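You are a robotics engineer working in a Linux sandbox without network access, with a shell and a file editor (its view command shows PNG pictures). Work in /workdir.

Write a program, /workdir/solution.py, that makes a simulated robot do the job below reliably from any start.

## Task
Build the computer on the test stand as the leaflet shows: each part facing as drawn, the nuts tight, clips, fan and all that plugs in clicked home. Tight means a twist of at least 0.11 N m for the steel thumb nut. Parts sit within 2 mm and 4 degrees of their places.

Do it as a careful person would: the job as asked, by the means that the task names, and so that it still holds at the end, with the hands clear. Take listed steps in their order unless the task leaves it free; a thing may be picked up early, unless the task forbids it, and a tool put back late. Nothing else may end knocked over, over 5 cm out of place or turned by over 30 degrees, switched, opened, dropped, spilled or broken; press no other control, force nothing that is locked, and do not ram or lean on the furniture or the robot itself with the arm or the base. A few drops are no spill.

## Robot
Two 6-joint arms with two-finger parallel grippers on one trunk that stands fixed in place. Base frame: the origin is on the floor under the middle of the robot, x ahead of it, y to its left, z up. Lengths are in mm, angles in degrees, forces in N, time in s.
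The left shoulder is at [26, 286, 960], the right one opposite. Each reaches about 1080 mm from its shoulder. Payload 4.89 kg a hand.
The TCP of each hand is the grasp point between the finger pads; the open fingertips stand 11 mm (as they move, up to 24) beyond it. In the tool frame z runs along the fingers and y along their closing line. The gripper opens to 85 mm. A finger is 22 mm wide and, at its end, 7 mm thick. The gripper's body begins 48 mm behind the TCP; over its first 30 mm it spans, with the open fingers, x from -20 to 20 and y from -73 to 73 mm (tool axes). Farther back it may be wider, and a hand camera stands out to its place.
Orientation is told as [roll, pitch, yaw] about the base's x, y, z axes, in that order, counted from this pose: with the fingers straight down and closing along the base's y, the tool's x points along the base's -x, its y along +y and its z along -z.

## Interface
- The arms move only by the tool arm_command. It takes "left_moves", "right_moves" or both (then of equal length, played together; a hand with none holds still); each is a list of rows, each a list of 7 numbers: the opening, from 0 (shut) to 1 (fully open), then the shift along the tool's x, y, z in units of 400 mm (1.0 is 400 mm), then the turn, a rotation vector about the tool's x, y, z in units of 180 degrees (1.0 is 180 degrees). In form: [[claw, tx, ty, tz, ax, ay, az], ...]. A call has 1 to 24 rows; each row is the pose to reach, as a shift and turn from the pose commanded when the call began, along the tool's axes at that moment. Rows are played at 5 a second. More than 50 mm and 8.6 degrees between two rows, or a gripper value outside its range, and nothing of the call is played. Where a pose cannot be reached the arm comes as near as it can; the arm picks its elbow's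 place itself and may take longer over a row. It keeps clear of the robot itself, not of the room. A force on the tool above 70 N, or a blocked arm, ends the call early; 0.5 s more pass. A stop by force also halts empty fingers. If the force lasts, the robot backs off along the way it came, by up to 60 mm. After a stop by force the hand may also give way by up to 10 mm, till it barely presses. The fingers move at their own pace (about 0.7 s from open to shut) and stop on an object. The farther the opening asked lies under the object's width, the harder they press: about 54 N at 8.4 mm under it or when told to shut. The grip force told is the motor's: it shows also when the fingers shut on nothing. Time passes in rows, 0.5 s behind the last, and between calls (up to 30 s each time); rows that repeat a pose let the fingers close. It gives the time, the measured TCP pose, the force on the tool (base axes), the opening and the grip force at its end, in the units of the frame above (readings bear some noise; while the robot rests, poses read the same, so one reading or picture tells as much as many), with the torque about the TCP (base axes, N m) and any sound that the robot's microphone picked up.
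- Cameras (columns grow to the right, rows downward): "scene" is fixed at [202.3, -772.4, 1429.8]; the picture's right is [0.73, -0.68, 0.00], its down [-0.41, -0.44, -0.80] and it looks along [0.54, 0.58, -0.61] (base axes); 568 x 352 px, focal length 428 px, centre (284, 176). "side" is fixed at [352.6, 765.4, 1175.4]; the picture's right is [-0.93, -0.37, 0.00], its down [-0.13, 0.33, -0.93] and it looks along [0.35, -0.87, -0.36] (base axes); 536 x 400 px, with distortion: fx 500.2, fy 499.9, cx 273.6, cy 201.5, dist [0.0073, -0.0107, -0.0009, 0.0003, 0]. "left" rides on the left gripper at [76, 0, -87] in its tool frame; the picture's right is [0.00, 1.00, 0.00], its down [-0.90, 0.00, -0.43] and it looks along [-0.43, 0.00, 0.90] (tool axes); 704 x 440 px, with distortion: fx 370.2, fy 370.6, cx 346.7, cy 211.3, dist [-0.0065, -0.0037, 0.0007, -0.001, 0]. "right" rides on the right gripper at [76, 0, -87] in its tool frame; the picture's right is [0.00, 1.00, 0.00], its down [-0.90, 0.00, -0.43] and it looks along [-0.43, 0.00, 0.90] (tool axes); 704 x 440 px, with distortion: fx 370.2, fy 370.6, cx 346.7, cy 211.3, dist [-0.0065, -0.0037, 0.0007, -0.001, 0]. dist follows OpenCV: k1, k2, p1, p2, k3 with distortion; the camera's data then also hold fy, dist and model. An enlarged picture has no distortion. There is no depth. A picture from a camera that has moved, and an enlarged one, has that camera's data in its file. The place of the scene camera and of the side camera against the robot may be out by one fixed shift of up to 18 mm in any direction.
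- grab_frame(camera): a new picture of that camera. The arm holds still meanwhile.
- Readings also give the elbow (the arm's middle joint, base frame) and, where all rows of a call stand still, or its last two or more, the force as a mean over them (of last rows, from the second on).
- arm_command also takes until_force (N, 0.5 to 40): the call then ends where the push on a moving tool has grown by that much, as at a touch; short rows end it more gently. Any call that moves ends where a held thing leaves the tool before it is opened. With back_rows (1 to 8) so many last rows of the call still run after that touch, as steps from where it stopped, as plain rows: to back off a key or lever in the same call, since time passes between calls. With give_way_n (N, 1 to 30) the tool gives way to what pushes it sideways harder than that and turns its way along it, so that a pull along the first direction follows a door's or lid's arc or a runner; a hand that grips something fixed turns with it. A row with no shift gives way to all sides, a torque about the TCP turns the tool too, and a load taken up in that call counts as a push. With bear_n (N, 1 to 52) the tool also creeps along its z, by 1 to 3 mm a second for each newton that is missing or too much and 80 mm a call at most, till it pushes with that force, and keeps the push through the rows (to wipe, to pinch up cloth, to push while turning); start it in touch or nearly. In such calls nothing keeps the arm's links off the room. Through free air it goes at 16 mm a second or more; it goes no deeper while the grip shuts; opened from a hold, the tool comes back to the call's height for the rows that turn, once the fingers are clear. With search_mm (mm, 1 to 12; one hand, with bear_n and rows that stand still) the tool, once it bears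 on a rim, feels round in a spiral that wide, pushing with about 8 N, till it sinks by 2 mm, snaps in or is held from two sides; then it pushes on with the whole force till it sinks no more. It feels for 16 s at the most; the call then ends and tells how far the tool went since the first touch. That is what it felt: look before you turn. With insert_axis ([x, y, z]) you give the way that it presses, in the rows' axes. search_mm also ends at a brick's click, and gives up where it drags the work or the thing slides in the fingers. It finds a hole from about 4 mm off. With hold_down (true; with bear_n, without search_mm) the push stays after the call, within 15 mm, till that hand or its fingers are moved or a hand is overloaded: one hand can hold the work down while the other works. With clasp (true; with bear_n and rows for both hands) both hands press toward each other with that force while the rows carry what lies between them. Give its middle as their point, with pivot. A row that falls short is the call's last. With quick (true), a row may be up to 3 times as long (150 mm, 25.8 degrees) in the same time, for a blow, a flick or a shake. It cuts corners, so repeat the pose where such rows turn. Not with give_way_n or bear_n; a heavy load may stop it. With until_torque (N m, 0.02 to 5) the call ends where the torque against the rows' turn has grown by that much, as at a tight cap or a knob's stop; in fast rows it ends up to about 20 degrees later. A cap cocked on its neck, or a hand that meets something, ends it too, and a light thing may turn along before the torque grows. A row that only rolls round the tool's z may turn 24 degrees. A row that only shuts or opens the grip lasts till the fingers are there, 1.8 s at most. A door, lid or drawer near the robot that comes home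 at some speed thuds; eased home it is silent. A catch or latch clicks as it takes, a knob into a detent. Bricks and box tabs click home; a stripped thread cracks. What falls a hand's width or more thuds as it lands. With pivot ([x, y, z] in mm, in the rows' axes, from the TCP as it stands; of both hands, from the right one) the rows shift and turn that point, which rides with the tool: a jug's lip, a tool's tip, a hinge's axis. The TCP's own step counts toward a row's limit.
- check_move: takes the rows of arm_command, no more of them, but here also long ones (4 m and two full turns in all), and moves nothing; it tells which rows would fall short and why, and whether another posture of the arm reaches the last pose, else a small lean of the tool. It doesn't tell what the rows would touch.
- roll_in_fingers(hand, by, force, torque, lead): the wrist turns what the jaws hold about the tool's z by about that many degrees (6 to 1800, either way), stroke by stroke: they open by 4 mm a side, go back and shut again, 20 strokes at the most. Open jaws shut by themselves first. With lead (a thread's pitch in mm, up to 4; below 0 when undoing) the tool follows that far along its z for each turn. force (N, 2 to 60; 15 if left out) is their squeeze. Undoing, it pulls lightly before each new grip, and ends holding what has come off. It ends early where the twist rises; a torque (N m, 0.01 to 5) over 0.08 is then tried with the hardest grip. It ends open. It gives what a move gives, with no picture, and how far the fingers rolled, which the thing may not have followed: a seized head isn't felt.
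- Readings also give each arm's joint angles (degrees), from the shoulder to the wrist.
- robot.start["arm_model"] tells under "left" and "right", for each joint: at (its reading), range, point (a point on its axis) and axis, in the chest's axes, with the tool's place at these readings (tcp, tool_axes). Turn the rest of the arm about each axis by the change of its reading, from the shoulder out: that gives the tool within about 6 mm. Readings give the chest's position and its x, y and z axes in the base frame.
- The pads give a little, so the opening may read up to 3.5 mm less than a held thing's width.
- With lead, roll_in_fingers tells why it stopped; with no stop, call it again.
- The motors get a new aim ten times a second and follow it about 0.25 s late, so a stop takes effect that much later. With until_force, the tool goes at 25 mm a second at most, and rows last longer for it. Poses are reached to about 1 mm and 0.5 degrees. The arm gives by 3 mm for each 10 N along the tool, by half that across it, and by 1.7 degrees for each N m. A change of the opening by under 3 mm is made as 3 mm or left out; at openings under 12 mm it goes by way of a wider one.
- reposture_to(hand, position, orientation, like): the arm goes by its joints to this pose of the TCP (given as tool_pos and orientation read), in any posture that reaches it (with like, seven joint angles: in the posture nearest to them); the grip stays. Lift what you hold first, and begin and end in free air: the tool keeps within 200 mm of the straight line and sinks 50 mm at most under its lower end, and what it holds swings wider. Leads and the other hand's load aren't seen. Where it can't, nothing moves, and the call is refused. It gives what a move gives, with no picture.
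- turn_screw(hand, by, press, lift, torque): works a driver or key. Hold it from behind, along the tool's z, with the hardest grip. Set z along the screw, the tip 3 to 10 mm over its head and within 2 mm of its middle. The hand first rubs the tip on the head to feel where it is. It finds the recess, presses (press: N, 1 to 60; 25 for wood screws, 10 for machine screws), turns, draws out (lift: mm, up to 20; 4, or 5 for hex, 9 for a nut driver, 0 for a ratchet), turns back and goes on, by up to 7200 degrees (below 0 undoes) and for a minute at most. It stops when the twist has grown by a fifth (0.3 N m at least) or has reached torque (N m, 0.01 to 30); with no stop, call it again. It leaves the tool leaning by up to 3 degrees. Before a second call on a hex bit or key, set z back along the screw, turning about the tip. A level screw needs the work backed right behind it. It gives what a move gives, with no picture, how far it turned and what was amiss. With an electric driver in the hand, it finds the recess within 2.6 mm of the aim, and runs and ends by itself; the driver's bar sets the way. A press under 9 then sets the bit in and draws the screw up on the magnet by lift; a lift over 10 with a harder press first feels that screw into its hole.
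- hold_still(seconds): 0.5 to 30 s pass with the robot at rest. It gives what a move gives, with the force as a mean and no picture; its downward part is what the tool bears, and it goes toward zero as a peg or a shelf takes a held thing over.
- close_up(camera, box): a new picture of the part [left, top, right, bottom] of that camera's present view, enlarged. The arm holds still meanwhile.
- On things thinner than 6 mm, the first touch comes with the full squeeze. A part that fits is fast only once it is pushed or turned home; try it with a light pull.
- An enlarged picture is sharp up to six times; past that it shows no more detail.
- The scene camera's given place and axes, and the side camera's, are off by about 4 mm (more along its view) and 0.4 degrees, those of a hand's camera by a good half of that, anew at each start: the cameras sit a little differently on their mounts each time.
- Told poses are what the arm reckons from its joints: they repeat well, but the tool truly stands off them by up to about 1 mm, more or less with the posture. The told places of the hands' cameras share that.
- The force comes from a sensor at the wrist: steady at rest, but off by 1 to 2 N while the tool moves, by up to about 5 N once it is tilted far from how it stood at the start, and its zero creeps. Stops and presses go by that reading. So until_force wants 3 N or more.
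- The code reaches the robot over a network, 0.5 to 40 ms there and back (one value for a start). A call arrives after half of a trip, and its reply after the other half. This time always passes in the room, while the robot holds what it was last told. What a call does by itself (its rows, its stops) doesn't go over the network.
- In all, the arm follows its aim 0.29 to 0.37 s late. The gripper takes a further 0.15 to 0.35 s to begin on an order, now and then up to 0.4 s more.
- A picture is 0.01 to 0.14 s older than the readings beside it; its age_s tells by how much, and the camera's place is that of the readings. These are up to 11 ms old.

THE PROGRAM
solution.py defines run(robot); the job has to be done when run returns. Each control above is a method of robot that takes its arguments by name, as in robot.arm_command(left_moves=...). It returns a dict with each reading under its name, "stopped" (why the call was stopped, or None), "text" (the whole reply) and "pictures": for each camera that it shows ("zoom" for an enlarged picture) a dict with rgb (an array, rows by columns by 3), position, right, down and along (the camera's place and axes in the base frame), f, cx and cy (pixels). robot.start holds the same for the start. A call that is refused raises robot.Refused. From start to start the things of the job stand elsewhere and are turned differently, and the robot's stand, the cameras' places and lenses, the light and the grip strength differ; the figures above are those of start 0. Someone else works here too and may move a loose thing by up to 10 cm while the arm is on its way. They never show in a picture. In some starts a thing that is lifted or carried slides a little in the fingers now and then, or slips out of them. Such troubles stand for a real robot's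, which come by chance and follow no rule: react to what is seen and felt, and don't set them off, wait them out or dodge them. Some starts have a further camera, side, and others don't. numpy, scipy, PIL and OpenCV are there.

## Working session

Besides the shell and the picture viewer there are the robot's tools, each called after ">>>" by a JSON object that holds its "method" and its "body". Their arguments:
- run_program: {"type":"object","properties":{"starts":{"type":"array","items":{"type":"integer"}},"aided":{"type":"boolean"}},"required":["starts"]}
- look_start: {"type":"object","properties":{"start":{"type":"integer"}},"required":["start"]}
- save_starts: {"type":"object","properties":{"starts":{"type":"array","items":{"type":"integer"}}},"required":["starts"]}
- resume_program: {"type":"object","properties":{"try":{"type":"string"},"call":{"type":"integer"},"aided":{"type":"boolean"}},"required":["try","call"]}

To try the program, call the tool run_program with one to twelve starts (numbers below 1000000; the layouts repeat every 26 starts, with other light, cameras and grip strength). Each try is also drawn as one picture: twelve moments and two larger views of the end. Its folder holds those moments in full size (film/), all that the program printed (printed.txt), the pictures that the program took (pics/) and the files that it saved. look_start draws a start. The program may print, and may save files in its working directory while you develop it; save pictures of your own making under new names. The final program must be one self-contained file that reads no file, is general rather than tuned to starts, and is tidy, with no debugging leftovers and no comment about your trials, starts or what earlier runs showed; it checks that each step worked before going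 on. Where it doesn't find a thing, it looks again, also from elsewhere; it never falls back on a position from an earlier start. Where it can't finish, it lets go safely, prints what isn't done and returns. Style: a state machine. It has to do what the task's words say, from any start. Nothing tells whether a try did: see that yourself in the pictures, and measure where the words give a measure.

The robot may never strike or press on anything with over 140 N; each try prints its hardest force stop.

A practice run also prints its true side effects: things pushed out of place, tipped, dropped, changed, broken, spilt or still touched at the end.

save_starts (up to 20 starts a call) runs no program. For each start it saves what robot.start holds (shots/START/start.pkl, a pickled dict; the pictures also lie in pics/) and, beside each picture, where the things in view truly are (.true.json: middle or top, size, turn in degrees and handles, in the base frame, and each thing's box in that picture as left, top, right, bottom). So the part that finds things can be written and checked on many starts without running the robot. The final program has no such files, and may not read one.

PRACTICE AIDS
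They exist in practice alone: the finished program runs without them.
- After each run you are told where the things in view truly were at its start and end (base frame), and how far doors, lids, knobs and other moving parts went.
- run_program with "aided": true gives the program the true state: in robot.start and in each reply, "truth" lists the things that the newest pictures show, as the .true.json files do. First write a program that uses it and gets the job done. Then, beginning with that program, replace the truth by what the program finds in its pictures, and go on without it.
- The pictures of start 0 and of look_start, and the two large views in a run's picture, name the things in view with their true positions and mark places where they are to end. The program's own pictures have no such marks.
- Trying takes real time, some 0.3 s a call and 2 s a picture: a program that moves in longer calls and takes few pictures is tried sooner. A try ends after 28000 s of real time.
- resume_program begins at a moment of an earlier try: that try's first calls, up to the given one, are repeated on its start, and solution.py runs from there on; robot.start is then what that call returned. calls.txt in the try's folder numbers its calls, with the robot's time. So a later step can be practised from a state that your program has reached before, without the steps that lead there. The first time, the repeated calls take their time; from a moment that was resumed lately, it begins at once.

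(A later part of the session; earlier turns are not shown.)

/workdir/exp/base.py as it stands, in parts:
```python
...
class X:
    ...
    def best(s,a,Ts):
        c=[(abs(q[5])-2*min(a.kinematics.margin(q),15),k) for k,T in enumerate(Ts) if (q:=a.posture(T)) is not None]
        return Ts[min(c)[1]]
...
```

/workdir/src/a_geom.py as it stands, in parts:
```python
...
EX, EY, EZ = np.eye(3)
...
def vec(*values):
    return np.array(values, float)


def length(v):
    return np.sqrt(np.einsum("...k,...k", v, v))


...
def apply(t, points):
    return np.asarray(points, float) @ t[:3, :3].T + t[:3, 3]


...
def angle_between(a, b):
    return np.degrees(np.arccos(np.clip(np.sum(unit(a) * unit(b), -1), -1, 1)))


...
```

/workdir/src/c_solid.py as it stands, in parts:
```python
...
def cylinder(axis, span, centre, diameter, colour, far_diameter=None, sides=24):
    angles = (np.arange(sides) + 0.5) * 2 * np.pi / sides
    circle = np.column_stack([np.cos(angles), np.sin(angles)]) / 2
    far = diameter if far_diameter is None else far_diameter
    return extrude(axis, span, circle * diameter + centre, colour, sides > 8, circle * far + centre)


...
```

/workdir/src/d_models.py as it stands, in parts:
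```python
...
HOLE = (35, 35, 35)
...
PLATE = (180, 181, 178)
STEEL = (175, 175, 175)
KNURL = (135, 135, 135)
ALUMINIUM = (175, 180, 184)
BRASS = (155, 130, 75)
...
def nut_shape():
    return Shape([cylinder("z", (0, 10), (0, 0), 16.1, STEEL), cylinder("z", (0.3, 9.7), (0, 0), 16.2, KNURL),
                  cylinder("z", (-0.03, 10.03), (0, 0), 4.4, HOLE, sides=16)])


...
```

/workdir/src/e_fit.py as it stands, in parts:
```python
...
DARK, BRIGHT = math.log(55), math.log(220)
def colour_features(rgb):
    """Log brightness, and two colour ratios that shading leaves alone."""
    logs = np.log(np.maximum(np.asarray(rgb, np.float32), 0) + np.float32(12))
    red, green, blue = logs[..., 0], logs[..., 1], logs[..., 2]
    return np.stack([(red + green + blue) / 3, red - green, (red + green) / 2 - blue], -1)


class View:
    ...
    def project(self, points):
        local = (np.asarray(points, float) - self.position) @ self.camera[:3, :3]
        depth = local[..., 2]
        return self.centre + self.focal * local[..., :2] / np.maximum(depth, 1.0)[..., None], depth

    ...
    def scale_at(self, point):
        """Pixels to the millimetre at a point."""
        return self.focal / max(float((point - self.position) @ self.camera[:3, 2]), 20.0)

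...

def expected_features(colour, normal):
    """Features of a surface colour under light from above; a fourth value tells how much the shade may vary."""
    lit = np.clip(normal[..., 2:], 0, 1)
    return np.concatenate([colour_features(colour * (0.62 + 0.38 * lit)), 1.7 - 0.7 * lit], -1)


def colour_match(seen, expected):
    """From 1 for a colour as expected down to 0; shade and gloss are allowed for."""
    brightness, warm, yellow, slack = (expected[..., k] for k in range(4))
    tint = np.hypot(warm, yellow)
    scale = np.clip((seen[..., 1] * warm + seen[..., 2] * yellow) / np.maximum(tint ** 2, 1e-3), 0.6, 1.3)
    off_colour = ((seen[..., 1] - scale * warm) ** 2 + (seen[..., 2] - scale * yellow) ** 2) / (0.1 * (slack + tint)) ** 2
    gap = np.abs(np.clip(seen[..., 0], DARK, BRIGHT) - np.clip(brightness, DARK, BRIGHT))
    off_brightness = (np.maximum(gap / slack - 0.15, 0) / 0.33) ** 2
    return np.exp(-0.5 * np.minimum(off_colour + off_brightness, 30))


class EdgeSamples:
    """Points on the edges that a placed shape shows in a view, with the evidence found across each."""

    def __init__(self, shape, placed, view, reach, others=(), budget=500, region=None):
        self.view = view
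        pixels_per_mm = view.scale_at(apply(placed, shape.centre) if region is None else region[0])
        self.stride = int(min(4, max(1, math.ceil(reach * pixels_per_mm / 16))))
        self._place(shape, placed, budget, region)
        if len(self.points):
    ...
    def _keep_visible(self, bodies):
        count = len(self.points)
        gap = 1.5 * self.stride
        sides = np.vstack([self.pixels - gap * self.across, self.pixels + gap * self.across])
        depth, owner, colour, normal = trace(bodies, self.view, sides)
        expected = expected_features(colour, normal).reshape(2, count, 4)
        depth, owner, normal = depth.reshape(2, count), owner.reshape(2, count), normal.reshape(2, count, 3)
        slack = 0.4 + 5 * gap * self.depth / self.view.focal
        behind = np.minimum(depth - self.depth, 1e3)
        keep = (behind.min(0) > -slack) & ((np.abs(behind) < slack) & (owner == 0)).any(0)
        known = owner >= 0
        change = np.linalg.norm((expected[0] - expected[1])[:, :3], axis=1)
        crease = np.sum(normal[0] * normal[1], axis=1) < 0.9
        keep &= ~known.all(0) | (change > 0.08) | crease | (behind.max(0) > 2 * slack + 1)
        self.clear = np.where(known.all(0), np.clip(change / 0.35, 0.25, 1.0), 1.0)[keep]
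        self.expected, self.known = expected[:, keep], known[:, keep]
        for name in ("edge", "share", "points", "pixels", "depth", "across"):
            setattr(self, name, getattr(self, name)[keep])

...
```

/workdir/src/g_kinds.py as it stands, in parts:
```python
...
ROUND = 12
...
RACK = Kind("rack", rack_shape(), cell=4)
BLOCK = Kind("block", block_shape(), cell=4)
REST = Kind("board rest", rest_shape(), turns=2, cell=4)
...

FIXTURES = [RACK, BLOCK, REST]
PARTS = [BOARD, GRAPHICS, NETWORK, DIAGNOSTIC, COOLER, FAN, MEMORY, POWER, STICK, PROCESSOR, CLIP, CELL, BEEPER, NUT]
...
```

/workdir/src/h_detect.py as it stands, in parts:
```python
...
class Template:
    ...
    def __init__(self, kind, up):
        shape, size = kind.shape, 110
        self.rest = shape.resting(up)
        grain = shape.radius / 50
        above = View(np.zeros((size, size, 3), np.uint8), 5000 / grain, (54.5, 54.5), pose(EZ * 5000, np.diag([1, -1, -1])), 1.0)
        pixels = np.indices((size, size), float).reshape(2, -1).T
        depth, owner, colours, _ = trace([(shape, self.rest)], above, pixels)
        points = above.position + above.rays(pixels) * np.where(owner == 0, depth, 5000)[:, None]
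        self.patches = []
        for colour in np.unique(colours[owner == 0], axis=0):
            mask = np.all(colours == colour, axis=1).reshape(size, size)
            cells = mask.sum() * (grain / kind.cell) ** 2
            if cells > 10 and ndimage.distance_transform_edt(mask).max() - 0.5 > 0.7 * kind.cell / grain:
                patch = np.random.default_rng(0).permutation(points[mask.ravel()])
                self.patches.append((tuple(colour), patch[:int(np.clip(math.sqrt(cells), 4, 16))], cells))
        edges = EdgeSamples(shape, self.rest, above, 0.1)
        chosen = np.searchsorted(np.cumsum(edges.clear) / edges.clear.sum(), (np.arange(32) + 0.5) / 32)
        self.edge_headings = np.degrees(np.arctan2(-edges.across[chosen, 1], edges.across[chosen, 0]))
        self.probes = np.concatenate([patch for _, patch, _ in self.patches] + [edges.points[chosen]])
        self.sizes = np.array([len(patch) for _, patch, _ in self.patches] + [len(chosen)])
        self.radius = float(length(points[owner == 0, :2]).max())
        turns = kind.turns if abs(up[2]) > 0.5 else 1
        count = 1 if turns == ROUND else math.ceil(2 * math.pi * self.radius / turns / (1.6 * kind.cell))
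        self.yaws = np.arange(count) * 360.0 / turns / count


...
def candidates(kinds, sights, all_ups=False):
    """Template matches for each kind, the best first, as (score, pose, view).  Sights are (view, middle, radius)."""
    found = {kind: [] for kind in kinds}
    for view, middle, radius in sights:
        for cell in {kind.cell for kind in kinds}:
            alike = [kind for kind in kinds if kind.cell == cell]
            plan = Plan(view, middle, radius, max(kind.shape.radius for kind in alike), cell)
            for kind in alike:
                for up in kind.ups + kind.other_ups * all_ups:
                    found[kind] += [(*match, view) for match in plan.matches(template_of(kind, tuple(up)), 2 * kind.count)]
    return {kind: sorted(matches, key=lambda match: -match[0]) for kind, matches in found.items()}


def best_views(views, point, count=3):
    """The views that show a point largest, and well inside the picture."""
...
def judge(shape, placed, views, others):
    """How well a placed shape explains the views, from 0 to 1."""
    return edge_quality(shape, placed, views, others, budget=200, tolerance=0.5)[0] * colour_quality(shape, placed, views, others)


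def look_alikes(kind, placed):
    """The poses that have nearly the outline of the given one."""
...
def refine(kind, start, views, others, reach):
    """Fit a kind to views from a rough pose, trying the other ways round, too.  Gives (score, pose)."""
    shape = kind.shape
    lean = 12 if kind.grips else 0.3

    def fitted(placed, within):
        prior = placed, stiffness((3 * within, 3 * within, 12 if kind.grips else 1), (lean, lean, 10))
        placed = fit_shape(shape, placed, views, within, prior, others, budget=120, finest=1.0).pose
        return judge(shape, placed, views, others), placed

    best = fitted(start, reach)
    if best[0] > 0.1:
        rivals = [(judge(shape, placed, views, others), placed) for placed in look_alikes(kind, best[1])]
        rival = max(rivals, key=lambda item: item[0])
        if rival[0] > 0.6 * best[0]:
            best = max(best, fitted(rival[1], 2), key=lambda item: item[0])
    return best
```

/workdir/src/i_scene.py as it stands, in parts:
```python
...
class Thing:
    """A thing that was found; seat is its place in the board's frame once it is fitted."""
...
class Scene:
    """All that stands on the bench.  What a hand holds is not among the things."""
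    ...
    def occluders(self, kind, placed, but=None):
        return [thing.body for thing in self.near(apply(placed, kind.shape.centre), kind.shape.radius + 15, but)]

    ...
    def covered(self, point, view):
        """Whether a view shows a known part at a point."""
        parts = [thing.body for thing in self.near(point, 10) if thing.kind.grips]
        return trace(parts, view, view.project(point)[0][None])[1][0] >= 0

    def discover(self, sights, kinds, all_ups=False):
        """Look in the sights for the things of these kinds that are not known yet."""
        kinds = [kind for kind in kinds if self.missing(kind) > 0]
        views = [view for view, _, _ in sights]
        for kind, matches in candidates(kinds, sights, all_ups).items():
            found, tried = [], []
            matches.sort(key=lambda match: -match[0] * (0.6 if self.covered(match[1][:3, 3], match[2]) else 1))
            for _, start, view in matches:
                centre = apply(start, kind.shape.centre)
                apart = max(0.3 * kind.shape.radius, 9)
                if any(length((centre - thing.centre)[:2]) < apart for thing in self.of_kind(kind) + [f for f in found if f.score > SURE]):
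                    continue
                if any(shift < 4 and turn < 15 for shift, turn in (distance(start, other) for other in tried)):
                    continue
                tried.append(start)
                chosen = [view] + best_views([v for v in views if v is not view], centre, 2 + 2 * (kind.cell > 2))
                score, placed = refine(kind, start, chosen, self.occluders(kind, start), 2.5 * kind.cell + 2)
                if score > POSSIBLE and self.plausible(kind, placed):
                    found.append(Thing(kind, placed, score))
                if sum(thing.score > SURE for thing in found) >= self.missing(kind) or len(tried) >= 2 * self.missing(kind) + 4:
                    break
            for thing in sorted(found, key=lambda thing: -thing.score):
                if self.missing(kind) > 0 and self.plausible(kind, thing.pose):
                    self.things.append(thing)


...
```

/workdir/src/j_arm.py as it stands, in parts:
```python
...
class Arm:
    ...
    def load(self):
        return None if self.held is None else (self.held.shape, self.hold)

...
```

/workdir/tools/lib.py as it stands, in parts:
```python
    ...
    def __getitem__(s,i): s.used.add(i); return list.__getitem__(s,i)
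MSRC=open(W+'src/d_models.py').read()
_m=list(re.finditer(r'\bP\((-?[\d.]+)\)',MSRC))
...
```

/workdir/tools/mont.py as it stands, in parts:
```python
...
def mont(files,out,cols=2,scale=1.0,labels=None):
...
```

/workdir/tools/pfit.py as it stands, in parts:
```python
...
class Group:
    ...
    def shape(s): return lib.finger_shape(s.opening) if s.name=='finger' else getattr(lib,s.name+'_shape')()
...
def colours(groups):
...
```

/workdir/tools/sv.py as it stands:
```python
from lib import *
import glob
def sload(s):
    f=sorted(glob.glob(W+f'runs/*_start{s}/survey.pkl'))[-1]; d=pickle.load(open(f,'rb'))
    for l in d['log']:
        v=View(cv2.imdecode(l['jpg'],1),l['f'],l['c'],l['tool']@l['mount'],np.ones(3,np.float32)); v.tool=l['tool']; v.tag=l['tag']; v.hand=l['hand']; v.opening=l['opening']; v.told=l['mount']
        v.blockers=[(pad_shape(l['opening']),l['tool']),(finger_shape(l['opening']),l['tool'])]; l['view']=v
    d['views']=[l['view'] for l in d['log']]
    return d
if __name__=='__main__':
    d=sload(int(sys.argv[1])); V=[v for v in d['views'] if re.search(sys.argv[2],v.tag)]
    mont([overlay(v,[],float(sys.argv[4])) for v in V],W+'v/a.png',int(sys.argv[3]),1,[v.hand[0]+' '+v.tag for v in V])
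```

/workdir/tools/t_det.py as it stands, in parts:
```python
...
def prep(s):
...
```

```bash
cd /workdir; export OMP_NUM_THREADS=1; python - <<'E'
s=open('src/h_detect.py').read()
old=s[s.index("        self.patches = []\n"):s.index("        edges = EdgeSamples(shape, self.rest, above, 0.1)")]
new='''        broad, thin = [], []
        for colour in np.unique(colours[owner == 0], axis=0):
            mask = np.all(colours == colour, axis=1).reshape(size, size)
            cells = mask.sum() * (grain / kind.cell) ** 2
            patch = np.random.default_rng(0).permutation(points[mask.ravel()])[:int(np.clip(math.sqrt(cells), 4, 16))]
            if cells > 10:
                width = 2 * (ndimage.distance_transform_edt(mask).max() - 0.5) * grain
                (broad if width > 1.4 * kind.cell else thin).append((tuple(colour), patch, cells))
        telling = max(broad + thin, key=lambda patch: length(colour_features(patch[0])[1:]))
        mostly_broad = sum(cells for _, _, cells in broad) > 2.3 * sum(cells for _, _, cells in thin)
        self.patches = broad + [patch for patch in thin if patch is telling or not mostly_broad]
'''
open('src/h_detect.py','w').write(s.replace(old,new))
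E
cd tools; (python t_det.py n 0 1 2 3 4 5 6 7 8 9 10 11 12 > /tmp/a1.txt 2>&1 &  python t_det.py n 13 14 15 16 17 18 19 20 21 22 23 24 25 > /tmp/a2.txt 2>&1; wait); cat /tmp/a1.txt /tmp/a2.txt | cut -c1-420
```

```text
0 6.5 6.5 miss1 [] miss [] low [('memory module', 0.28), ('memory module', 0.25), ('processor', 0.27), ('coin cell', 0.31)] err [('cooler', 4, [685.0, -168.0, 758.0]), ('storage stick', 4, [693.0, -298.0, 745.0])]
1 6.3 6.3 miss1 [] miss [] low [('board rest', 0.21), ('graphics card', 0.41), ('memory module', 0.29), ('memory module', 0.24), ('processor', 0.33), ('thumb nut', 0.33), ('thumb nut', 0.27)] err [('thumb nut', 91, [744.0, 115.0, 757.0]), ('graphics card', 6, [725.0, -271.0, 757.0])]
2 6.2 6.8 miss1 ['diagnostic card'] miss [] low [('board rest', 0.41), ('memory module', 0.25), ('memory module', 0.23), ('processor', 0.25), ('coin cell', 0.27), ('thumb nut', 0.36), ('diagnostic card', 0.27)] err [('thumb nut', 297, [887.0, -117.0, 751.0]), ('storage stick', 4, [701.0, -306.0, 745.0])]
3 6.6 6.6 miss1 [] miss [] low [('board rest', 0.4), ('memory module', 0.29), ('memory module', 0.28), ('processor', 0.29), ('coin cell', 0.35), ('thumb nut', 0.36)] err [('thumb nut', 6, [767.0, 75.0, 747.0]), ('thumb nut', 90, [842.0, -42.0, 751.0])]
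4 5.9 7.0 miss1 ['thumb nut'] miss [] low [('board rest', 0.28), ('memory module', 0.25), ('memory module', 0.23), ('power module', 0.38), ('processor', 0.33), ('thumb nut', 0.27), ('thumb nut', 0.25)] err [('thumb nut', 190, [872.0, -115.0, 751.0]), ('thumb nut', 145, [833.0, -88.0, 751.0]), ('storage stick', 3, [700.0, -337.0, 745.0])]
5 6.8 6.8 miss1 [] miss [] low [('board rest', 0.24), ('memory module', 0.27), ('memory module', 0.24), ('storage stick', 0.35), ('processor', 0.33), ('coin cell', 0.36)] err [('storage stick', 27, [663.0, -348.0, 745.0])]
6 5.8 5.8 miss1 [] miss [] low [('board rest', 0.25), ('memory module', 0.28), ('memory module', 0.23), ('processor', 0.28), ('coin cell', 0.36)] err [('thumb nut', 6, [887.0, -31.0, 751.0]), ('thumb nut', 4, [815.0, -174.0, 751.0])]
7 6.1 6.1 miss1 [] miss [] low [('memory module', 0.28), ('memory module', 0.25), ('storage stick', 0.28), ('processor', 0.29), ('beeper', 0.36), ('thumb nut', 0.36), ('thumb nut', 0.32)] err [('processor', 4, [762.0, -52.0, 756.0]), ('thumb nut', 102, [784.0, 48.0, 757.0]), ('thumb nut', 15, [674.0, 276.0, 745.0]), ('thumb nut', 126, [788.0, 88.0, 757.0]), ('storage stick', 7, [709.0, -437.0, 745.0]), ('power module
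8 6.3 6.3 miss1 [] miss [] low [('graphics card', 0.28), ('memory module', 0.25), ('memory module', 0.21), ('processor', 0.41), ('coin cell', 0.26), ('beeper', 0.38), ('thumb nut', 0.31)] err []
9 6.1 6.1 miss1 [] miss [] low [('memory module', 0.31), ('memory module', 0.28), ('processor', 0.38), ('coin cell', 0.4), ('thumb nut', 0.32)] err [('thumb nut', 7, [276.0, 696.0, 745.0]), ('thumb nut', 9, [320.0, 729.0, 745.0]), ('thumb nut', 111, [460.0, 586.0, 757.0]), ('thumb nut', 148, [367.0, 576.0, 757.0])]
10 6.9 6.9 miss1 [] miss ['board rest'] low [('diagnostic card', 0.4), ('memory module', 0.27), ('memory module', 0.25), ('processor', 0.26), ('thumb nut', 0.28)] err [('thumb nut', 77, [725.0, 12.0, 745.0])]
11 6.4 6.4 miss1 [] miss [] low [('board rest', 0.24), ('graphics card', 0.36), ('memory module', 0.24), ('memory module', 0.2), ('processor', 0.23), ('coin cell', 0.3), ('thumb nut', 0.3)] err [('thumb nut', 85, [683.0, 155.0, 757.0])]
12 6.2 6.2 miss1 [] miss [] low [('board rest', 0.36), ('memory module', 0.26), ('memory module', 0.21), ('processor', 0.29), ('coin cell', 0.32)] err [('thumb nut', 88, [898.0, -21.0, 751.0]), ('thumb nut', 4, [833.0, -181.0, 751.0]), ('storage stick', 3, [661.0, -357.0, 745.0]), ('cooler clip', 9, [952.0, -52.0, 752.0])]
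13 6.8 6.8 miss1 [] miss [] low [('memory module', 0.29), ('memory module', 0.23), ('storage stick', 0.36), ('processor', 0.37), ('coin cell', 0.31), ('thumb nut', 0.31)] err [('thumb nut', 91, [702.0, 195.0, 757.0]), ('storage stick', 16, [667.0, -317.0, 745.0])]
14 5.5 5.5 miss1 [] miss ['board rest'] low [('memory module', 0.25), ('memory module', 0.21), ('processor', 0.32), ('coin cell', 0.28)] err [('cooler', 5, [694.0, -106.0, 758.0]), ('storage stick', 4, [685.0, -226.0, 745.0])]
15 5.9 6.6 miss1 ['memory module'] miss ['memory module', 'board rest'] low [('memory module', 0.23), ('processor', 0.22), ('coin cell', 0.3)] err [('thumb nut', 5, [918.0, -39.0, 751.0]), ('memory module', 39, [890.0, -453.0, 764.0])]
16 6.7 6.7 miss1 [] miss [] low [('board rest', 0.39), ('memory module', 0.26), ('memory module', 0.22), ('processor', 0.26), ('coin cell', 0.33), ('thumb nut', 0.33)] err [('thumb nut', 118, [755.0, 228.0, 757.0])]
17 5.6 5.6 miss1 [] miss [] low [('graphics card', 0.32), ('memory module', 0.25), ('memory module', 0.24), ('processor', 0.35), ('coin cell', 0.25)] err [('thumb nut', 5, [839.0, -59.0, 751.0]), ('storage stick', 3, [675.0, -411.0, 745.0]), ('network card', 4, [894.0, -85.0, 750.0])]
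18 6.4 6.4 miss1 [] miss [] low [('board rest', 0.41), ('memory module', 0.25), ('memory module', 0.23), ('processor', 0.28), ('coin cell', 0.33)] err [('cooler', 4, [690.0, -100.0, 758.0]), ('storage stick', 5, [677.0, -479.0, 745.0])]
19 6.0 6.0 miss1 [] miss [] low [('network card', 0.36), ('memory module', 0.33), ('memory module', 0.26), ('processor', 0.26), ('coin cell', 0.4)] err [('cooler', 3, [653.0, -111.0, 758.0])]
20 6.0 6.0 miss1 [] miss [] low [('memory module', 0.33), ('memory module', 0.26), ('power module', 0.35), ('processor', 0.32), ('coin cell', 0.3), ('thumb nut', 0.26), ('thumb nut', 0.25)] err [('thumb nut', 176, [797.0, -113.0, 751.0]), ('thumb nut', 34, [718.0, 102.0, 757.0]), ('storage stick', 4, [674.0, -409.0, 745.0])]
21 6.3 6.3 miss1 [] miss [] low [('board rest', 0.32), ('memory module', 0.27), ('memory module', 0.22), ('processor', 0.25), ('coin cell', 0.3), ('thumb nut', 0.22)] err [('thumb nut', 126, [781.0, -97.0, 751.0]), ('storage stick', 4, [697.0, -431.0, 745.0])]
22 6.3 7.1 miss1 ['diagnostic card'] miss [] low [('board rest', 0.31), ('memory module', 0.26), ('memory module', 0.24), ('processor', 0.29), ('coin cell', 0.29), ('thumb nut', 0.3), ('diagnostic card', 0.2)] err [('thumb nut', 110, [748.0, 181.0, 757.0]), ('thumb nut', 8, [880.0, -77.0, 751.0])]
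23 5.8 5.8 miss1 [] miss [] low [('memory module', 0.28), ('memory module', 0.26), ('processor', 0.22), ('coin cell', 0.33), ('thumb nut', 0.33)] err [('cooler', 5, [695.0, -106.0, 758.0]), ('thumb nut', 176, [734.0, 150.0, 757.0]), ('thumb nut', 5, [872.0, -43.0, 751.0]), ('thumb nut', 5, [826.0, -59.0, 751.0])]
24 6.0 6.0 miss1 [] miss [] low [('board rest', 0.23), ('memory module', 0.28), ('memory module', 0.25), ('processor', 0.26), ('beeper', 0.35)] err []
25 7.0 7.8 miss1 ['beeper'] miss [] low [('graphics card', 0.33), ('memory module', 0.27), ('memory module', 0.23), ('storage stick', 0.28), ('processor', 0.24), ('coin cell', 0.26), ('thumb nut', 0.33), ('beeper', 0.32)] err [('thumb nut', 122, [638.0, 242.0, 747.0]), ('storage stick', 482, [699.0, -422.0, 745.0])]
```

```bash
cd /workdir/tools; export OMP_NUM_THREADS=1; python t_dbg.py 4 MEMORY,PROCESSOR,CELL,STICK,COOLER,REST 2
```

```text
MEMORY 0.92 [ 892. -492.  762.] -> [ 889.4 -492.3  762.4] [ 0.01 -0.01  1.  ] 0.25 e [0.48, 0.47, 0.37] c [0.57, 0.56, 0.52] True
MEMORY 0.9 [ 892. -454.  762.] -> [ 889.8 -454.1  763.3] [ 0.   -0.01  1.  ] 0.23 e [0.42, 0.38, 0.47] c [0.68, 0.64, 0.37] True
PROCESSOR 0.85 [698.  20. 748.] -> [698.2  20.8 754.5] [-0.02 -0.    1.  ] 0.33 e [0.25, 0.58, 0.62] c [0.55, 0.65, 0.69] True
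PROCESSOR 0.52 [704.  28. 748.] -> [704.3  25.  752.2] [ 0.24 -0.03  0.97] 0.06 e [0.06, 0.12, 0.29] c [0.37, 0.36, 0.45] True
CELL 0.8 [ 799. -354.  761.] -> [ 798.9 -353.7  762.6] [ 0.04 -0.03  1.  ] 0.48 e [0.78, 0.75] c [0.65, 0.6] True
CELL 0.75 [1015. -393.  761.] -> [1014.3 -391.1  755.7] [ 0.05 -0.01  1.  ] 0.19 e [0.65, 0.26, 0.28] c [0.83, 0.45, 0.53] False
STICK 0.85 [ 700. -340.  751.] -> [ 702.9 -337.3  746.3] [-0.01 -0.38 -0.92] 0.63 e [0.68, 0.74, 0.83] c [0.88, 0.88, 0.84] True
STICK 0.81 [ 700. -334.  751.] -> [ 702.9 -337.7  747.4] [ 0.02 -0.24 -0.97] 0.6 e [0.66, 0.61, 0.82] c [0.87, 0.88, 0.85] True
COOLER 0.81 [656. -86. 764.] -> [656.7 -86.5 758.9] [0.1  0.01 0.99] 0.56 e [0.61, 0.85, 0.66] c [0.78, 0.79, 0.81] True
COOLER 0.76 [654. -88. 764.] -> [654.  -88.1 756.8] [ 0. -0.  1.] 0.77 e [0.93, 0.76, 0.85] c [0.91, 0.9, 0.92] True
REST 0.48 [ 884. -432.  753.] -> [ 882.5 -428.6  750. ] [-0.01 -0.01  1.  ] 0.41 e [0.89, 0.6, 0.14] c [0.95, 0.89, 0.94] True
REST 0.44 [ 910. -448.  753.] -> [ 899.9 -455.6  753.1] [ 0. -0.  1.] 0.02 e [0.07, 0.01, 0.04] c [0.65, 0.69, 0.57] True
```

View /workdir/v/a.png

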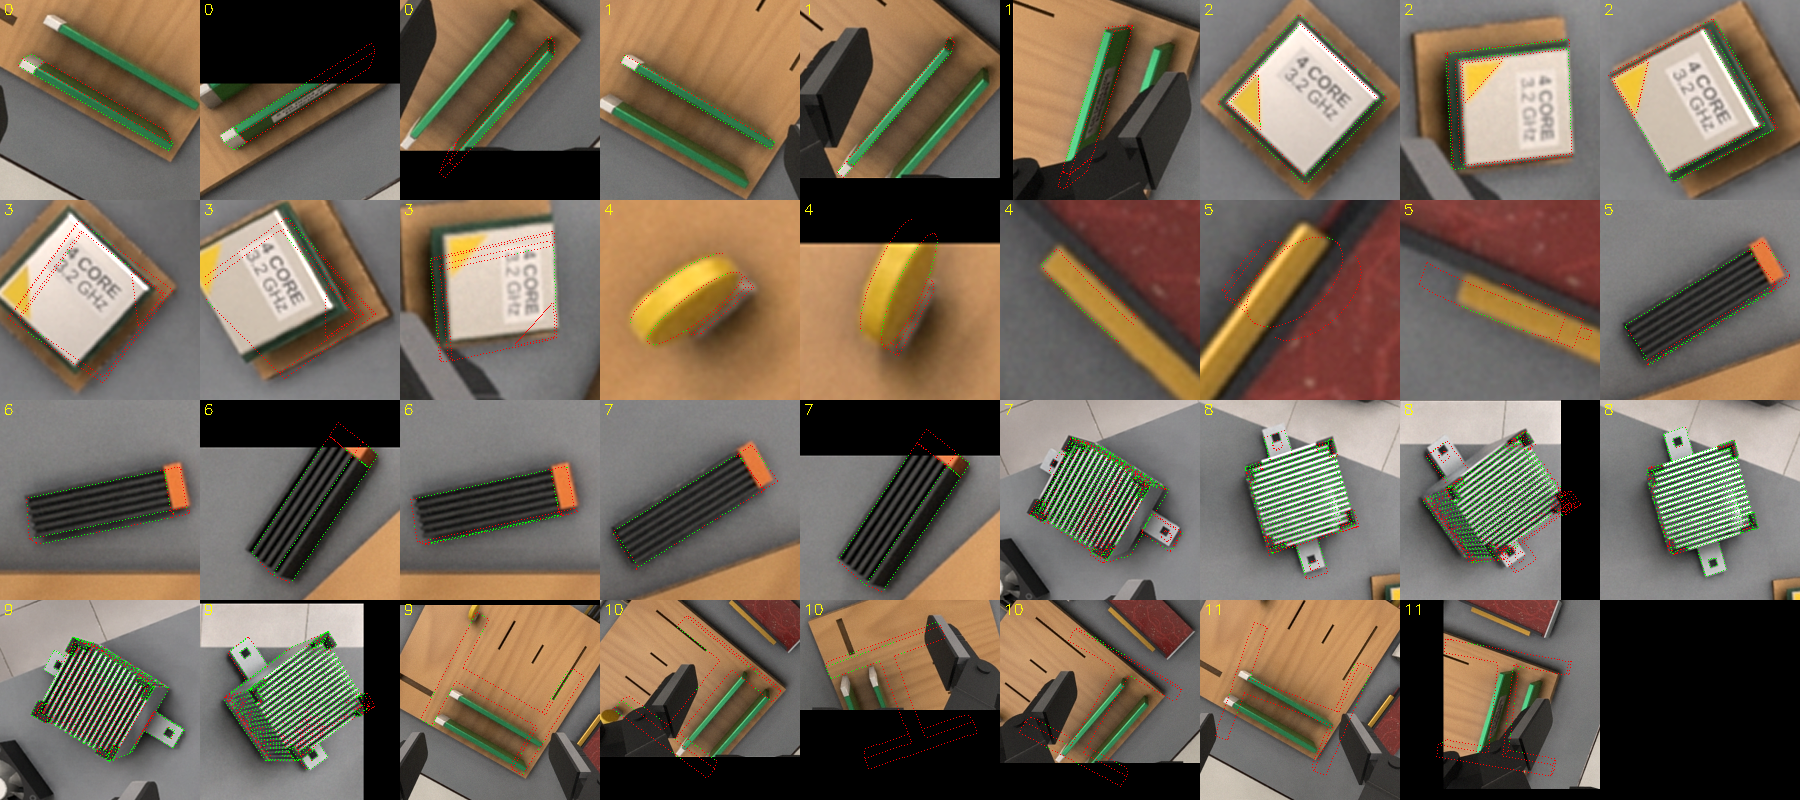

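```bash
cd /workdir/tools; export OMP_NUM_THREADS=1; cat > t_nut.py <<'E'
from t_det import *
ims=[];lab=[]
for s in map(int,sys.argv[2:]):
    d=prep(s); views=[v for v,_,_ in d['sights']]
    for tr in d['truth']:
        if sys.argv[1] not in tr['name']: continue
        c=vec(*tr['centre'])
        for v in best_views(views,c,2):
            z=100/(36*v.scale_at(c)); px=v.project(c)[0]
            im=cv2.warpAffine(v.rgb,np.float32([[z,0,50-z*px[0]],[0,z,50-z*px[1]]]),(100,100),flags=cv2.INTER_CUBIC)
            ims.append(np.clip(im*v.gain,0,255).astype(np.uint8)[:,:,::-1].copy()); lab.append(str(s))
mont(ims,W+'v/a.png',16,1,lab)
E
python t_nut.py nut 0 1 2 3 4 7 9 10 11 12 13 16 20 21 22 23
```

```text
(no output)
```

View /workdir/v/a.png

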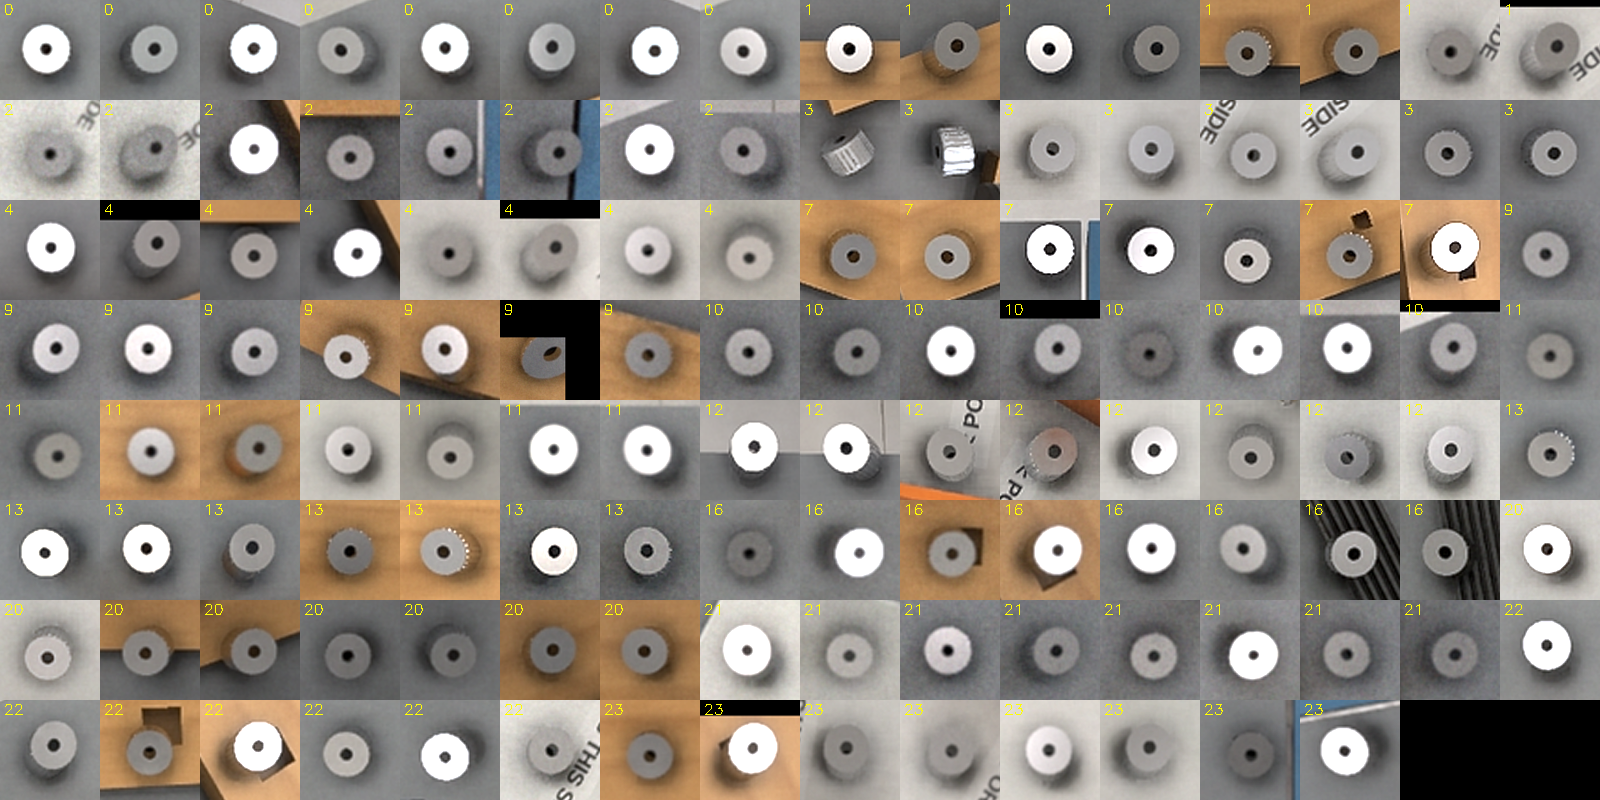

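```bash
cd /workdir/tools; export OMP_NUM_THREADS=1; cat > t_nut2.py <<'E'
from t_det import *
K={k.name:k for k in PARTS+FIXTURES}; ims=[]; lab=[]
for s in map(int,sys.argv[1:]):
    d=prep(s); views=[v for v,_,_ in d['sights']]; B,T=pickle.load(open(f'/workdir/v/scene{s}.pkl','rb'))
    sc=Scene(B); sc.things+=[Thing(K[n],p,q) for n,p,q in T if n in K and n!=NUT.name]
    M=candidates([NUT],d['sights'])[NUT]; M.sort(key=lambda m:-m[0]*(0.6 if sc.covered(m[1][:3,3],m[2]) else 1))
    tru=[vec(*t['centre']) for t in d['truth'] if 'nut' in t['name']]; out=[]
    for q,start,view in M[:16]:
        c=apply(start,NUT.shape.centre); ch=[view]+best_views([v for v in views if v is not view],c,2)
        r,p=refine(NUT,start,ch,sc.occluders(NUT,start),4.5); e=[length((apply(p,NUT.shape.centre)-t)[:2]) for t in tru]; k=int(np.argmin(e))
        out.append(f"{'ABCD'[k] if e[k]<9 else '-'}{q:.2f}/{r:.2f}"+('' if e[k]>9 or length(apply(p,NUT.shape.centre)-tru[k])<3 else '!'))
        if e[k]>9 and len(ims)<64:
            z=100/(36*view.scale_at(c)); px=view.project(c)[0]
            im=cv2.warpAffine(view.rgb,np.float32([[z,0,50-z*px[0]],[0,z,50-z*px[1]]]),(100,100),flags=cv2.INTER_CUBIC)
            ims.append(np.clip(im*view.gain,0,255).astype(np.uint8)[:,:,::-1].copy()); lab.append(f'{q:.2f} {r:.2f}')
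    print(s,' '.join(out))
mont(ims,W+'v/a.png',16,1,lab)
E
python t_nut2.py 1 2 4 7 10 11 13 20
```

```text
1 B0.87/0.81 A0.79/0.33 B0.72/0.82 C0.50/0.19 C0.50/0.19 -0.83/0.00 -0.78/0.00 D0.46/0.56 -0.73/0.27 -0.73/0.27 -0.68/0.00 -0.68/0.05 -0.66/0.00 -0.39/0.18 -0.63/0.42 -0.62/0.00
2 C0.83/0.72 B0.81/0.67 D0.78/0.66 B0.72/0.67 -0.75/0.00 -0.64/0.00 -0.62/0.00 -0.61/0.00 -0.61/0.36 -0.57/0.34 -0.57/0.34 -0.57/0.31 -0.55/0.26 -0.53/0.30 -0.32/0.09 A0.32/0.39
4 A0.90/0.79 B0.88/0.59 B0.82/0.61 D0.71/0.56 -0.57/0.22 -0.85/0.00 -0.72/0.11 -0.67/0.27 B0.40/0.66 -0.66/0.26 -0.66/0.61 -0.65/0.00 -0.64/0.00 C0.37/0.45 -0.59/0.31 -0.58/0.00
7 C0.87/0.85 B0.86/0.80! C0.84/0.85 -0.83/0.00 -0.78/0.00 -0.66/0.36 -0.64/0.00 -0.38/0.22 -0.63/0.04 -0.61/0.00 -0.61/0.00 -0.60/0.05 -0.60/0.00 -0.59/0.32 -0.35/0.11 -0.34/0.24
10 B0.87/0.72 D0.85/0.68 A0.83/0.71 D0.81/0.69 A0.76/0.71 -0.77/0.09 -0.62/0.27 -0.62/0.28 -0.61/0.23 -0.58/0.28 -0.57/0.25 -0.57/0.06 -0.33/0.20 -0.33/0.20 -0.54/0.09 -0.32/0.21
11 D0.86/0.57 D0.84/0.56 B0.76/0.24 A0.73/0.70 C0.71/0.63 A0.70/0.70 A0.57/0.70 -0.82/0.00 -0.71/0.00 -0.67/0.04 -0.65/0.00 -0.65/0.53 -0.64/0.30 -0.62/0.15 -0.36/0.32 -0.60/0.04
13 A0.89/0.78 A0.86/0.77 D0.85/0.69 D0.84/0.69 B0.84/0.72 C0.70/0.25 B0.68/0.71 -0.82/0.00 -0.68/0.00 -0.68/0.00 -0.67/0.09 -0.66/0.00 -0.64/0.00 -0.63/0.11 -0.37/0.19 -0.61/0.27
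20 C0.64/0.66 B0.57/0.26 B0.56/0.26 C0.49/0.67 -0.81/0.00 -0.71/0.21 -0.70/0.47 -0.66/0.42 -0.65/0.24 -0.63/0.28 -0.60/0.25 -0.60/0.24 -0.54/0.07 -0.54/0.46 -0.52/0.09 -0.52/0.26
```

View /workdir/v/a.png

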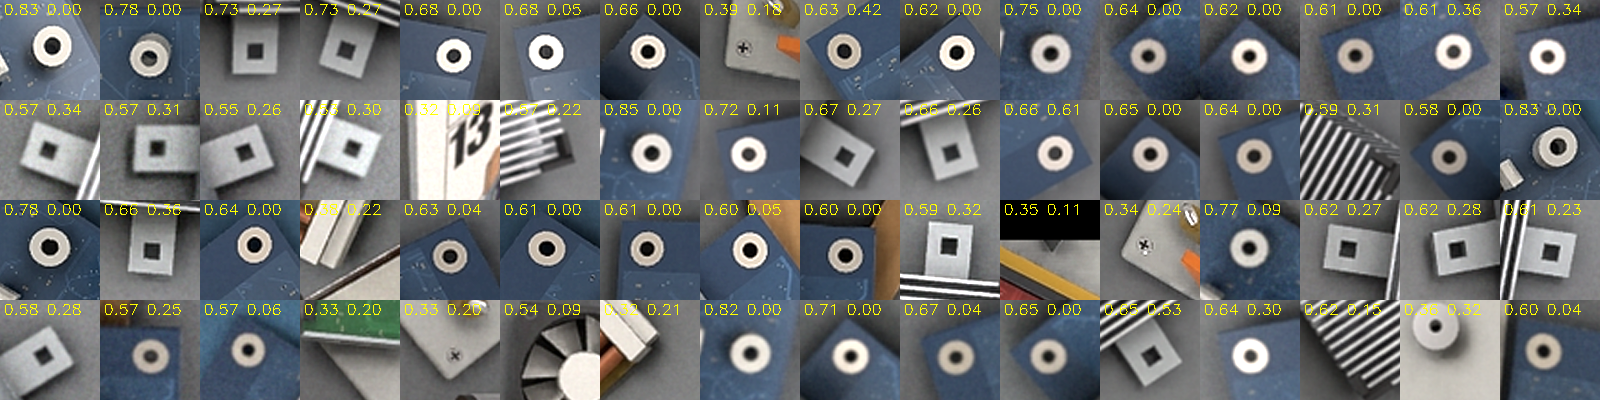

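```bash
cd /workdir; export OMP_NUM_THREADS=1; python - <<'E'
import re
def sub(f,a,b):
    s=open(f).read(); assert a in s,(f,a); open(f,'w').write(s.replace(a,b))
f='src/e_fit.py'
s=open(f).read()
old=s[s.index('def expected_features'):s.index('class EdgeSamples')]
new='''def expected_features(colour, normal):
    """Features of a surface colour under light from above, and how much its shade, gloss and tint may vary."""
    lit = np.clip(normal[..., 2:], 0, 1)
    shade = 1.7 - 0.7 * lit
    glossy, deep = (np.all(colour == special, -1, keepdims=True) for special in (STEEL, HOLE))
    return np.concatenate([colour_features(colour * (0.62 + 0.38 * lit)), shade, 0.3 * glossy, shade + 5 * deep], -1)


def colour_match(seen, expected):
    """From 1 for a colour as expected down to 0."""
    brightness, warm, yellow, shade, gloss, slack = (expected[..., k] for k in range(6))
    tint = np.hypot(warm, yellow)
    scale = np.clip((seen[..., 1] * warm + seen[..., 2] * yellow) / np.maximum(tint ** 2, 1e-3), 0.6, 1.3)
    off_colour = ((seen[..., 1] - scale * warm) ** 2 + (seen[..., 2] - scale * yellow) ** 2) / (0.1 * (slack + tint)) ** 2
    gap = np.abs(np.clip(seen[..., 0], DARK, BRIGHT) - np.clip(brightness, DARK, BRIGHT))
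    off_brightness = (np.maximum((gap - gloss) / shade - 0.15, 0) / 0.33) ** 2
    return np.exp(-0.5 * np.minimum(off_colour + off_brightness, 30))


'''
open(f,'w').write(s.replace(old,new))
sub(f,".reshape(2, count, 4)",".reshape(2, count, -1)")
sub('src/d_models.py','STEEL = (175, 175, 175)\nKNURL = (135, 135, 135)\n','STEEL = (155, 155, 155)\n')
sub('src/d_models.py','''cylinder("z", (0, 10), (0, 0), 16.1, STEEL), cylinder("z", (0.3, 9.7), (0, 0), 16.2, KNURL),
                  cylinder(''','cylinder("z", (0, 10), (0, 0), 16.1, STEEL), cylinder(')
f='src/h_detect.py'
sub(f,"2 * kind.count)]","3 * kind.count)]")
sub(f,'''        return judge(shape, placed, views, others), placed

    best''','''        return rated(placed)

    def rated(placed):
        usual = min(angle_between(placed[:3, :3] @ up, EZ) for up in kind.ups) < 50 or kind.turns == ROUND
        return judge(shape, placed, views, others) * (1.0 if usual else 0.8), placed

    best''')
sub(f,'''        rivals = [(judge(shape, placed, views, others), placed) for placed in look_alikes(kind, best[1])]
        rival = max(rivals, key=lambda item: item[0])''','''        rival = max(map(rated, look_alikes(kind, best[1])), key=lambda item: item[0])''')
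sub('src/i_scene.py',"(0.6 if self.covered","(0.4 if self.covered")
sub('src/g_kinds.py',"FIXTURES = [RACK, BLOCK, REST]","FIXTURES = [RACK, BLOCK]")
E
cd tools; python t_nut2.py 1 2 4 7 10 11 13 20
```

```text
1 B0.91/0.86 A0.89/0.53 B0.84/0.84 C0.77/0.40 C0.76/0.41 D0.53/0.60 -0.86/0.00 -0.82/0.00 -0.49/0.16 -0.48/0.20 -0.46/0.16 -0.74/0.00 -0.74/0.35 -0.73/0.30 -0.72/0.00 -0.71/0.00
2 B0.85/0.66 C0.85/0.71 D0.79/0.62 B0.75/0.67 -0.78/0.00 -0.75/0.00 -0.45/0.16 -0.44/0.16 -0.71/0.00 -0.70/0.00 -0.68/0.00 -0.68/0.14 A0.39/0.46 -0.65/0.00 -0.65/0.33 -0.63/0.34
4 A0.91/0.77 B0.90/0.58 B0.88/0.58 D0.73/0.57 -0.86/0.00 -0.77/0.00 -0.75/0.00 -0.75/0.62 C0.44/0.47 B0.44/0.27! -0.72/0.00 -0.43/0.18 -0.71/0.14 -0.71/0.30 -0.42/0.24 -0.69/0.28
7 B0.92/0.83! C0.92/0.86 C0.88/0.86 A0.85/0.44 A0.80/0.44 D0.79/0.40 -0.88/0.00 -0.50/0.17 -0.83/0.00 -0.75/0.00 -0.74/0.00 -0.71/0.08 -0.71/0.00 -0.42/0.41 -0.69/0.00 -0.68/0.39
10 B0.89/0.69 D0.88/0.65 A0.87/0.70 D0.83/0.66 A0.82/0.67 -0.81/0.22 C0.46/0.55 -0.74/0.52 -0.41/0.23 -0.40/0.21 -0.66/0.28 -0.39/0.17 -0.66/0.27 -0.39/0.14 -0.63/0.28 -0.63/0.28
11 D0.88/0.30! D0.86/0.50 B0.85/0.40 A0.78/0.68 A0.77/0.67 C0.75/0.64 -0.62/0.16 A0.57/0.68 -0.83/0.00 -0.77/0.00 -0.46/0.14 -0.74/0.00 -0.73/0.00 -0.71/0.58 -0.42/0.14 -0.70/0.32
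13 A0.90/0.42! B0.89/0.76 D0.89/0.70 A0.88/0.74 D0.87/0.70 B0.86/0.76 C0.84/0.49 -0.83/0.00 -0.73/0.00 -0.73/0.00 -0.43/0.16 -0.71/0.09 -0.71/0.00 -0.70/0.00 -0.42/0.35 -0.69/0.27
20 A0.88/0.77 D0.85/0.30 C0.85/0.79 B0.82/0.24! D0.79/0.36 B0.79/0.46 A0.76/0.77 C0.68/0.80 -0.55/0.14 -0.52/0.39 -0.86/0.00 -0.79/0.69 -0.77/0.00 A0.45/0.16! -0.45/0.27 -0.73/0.00
```

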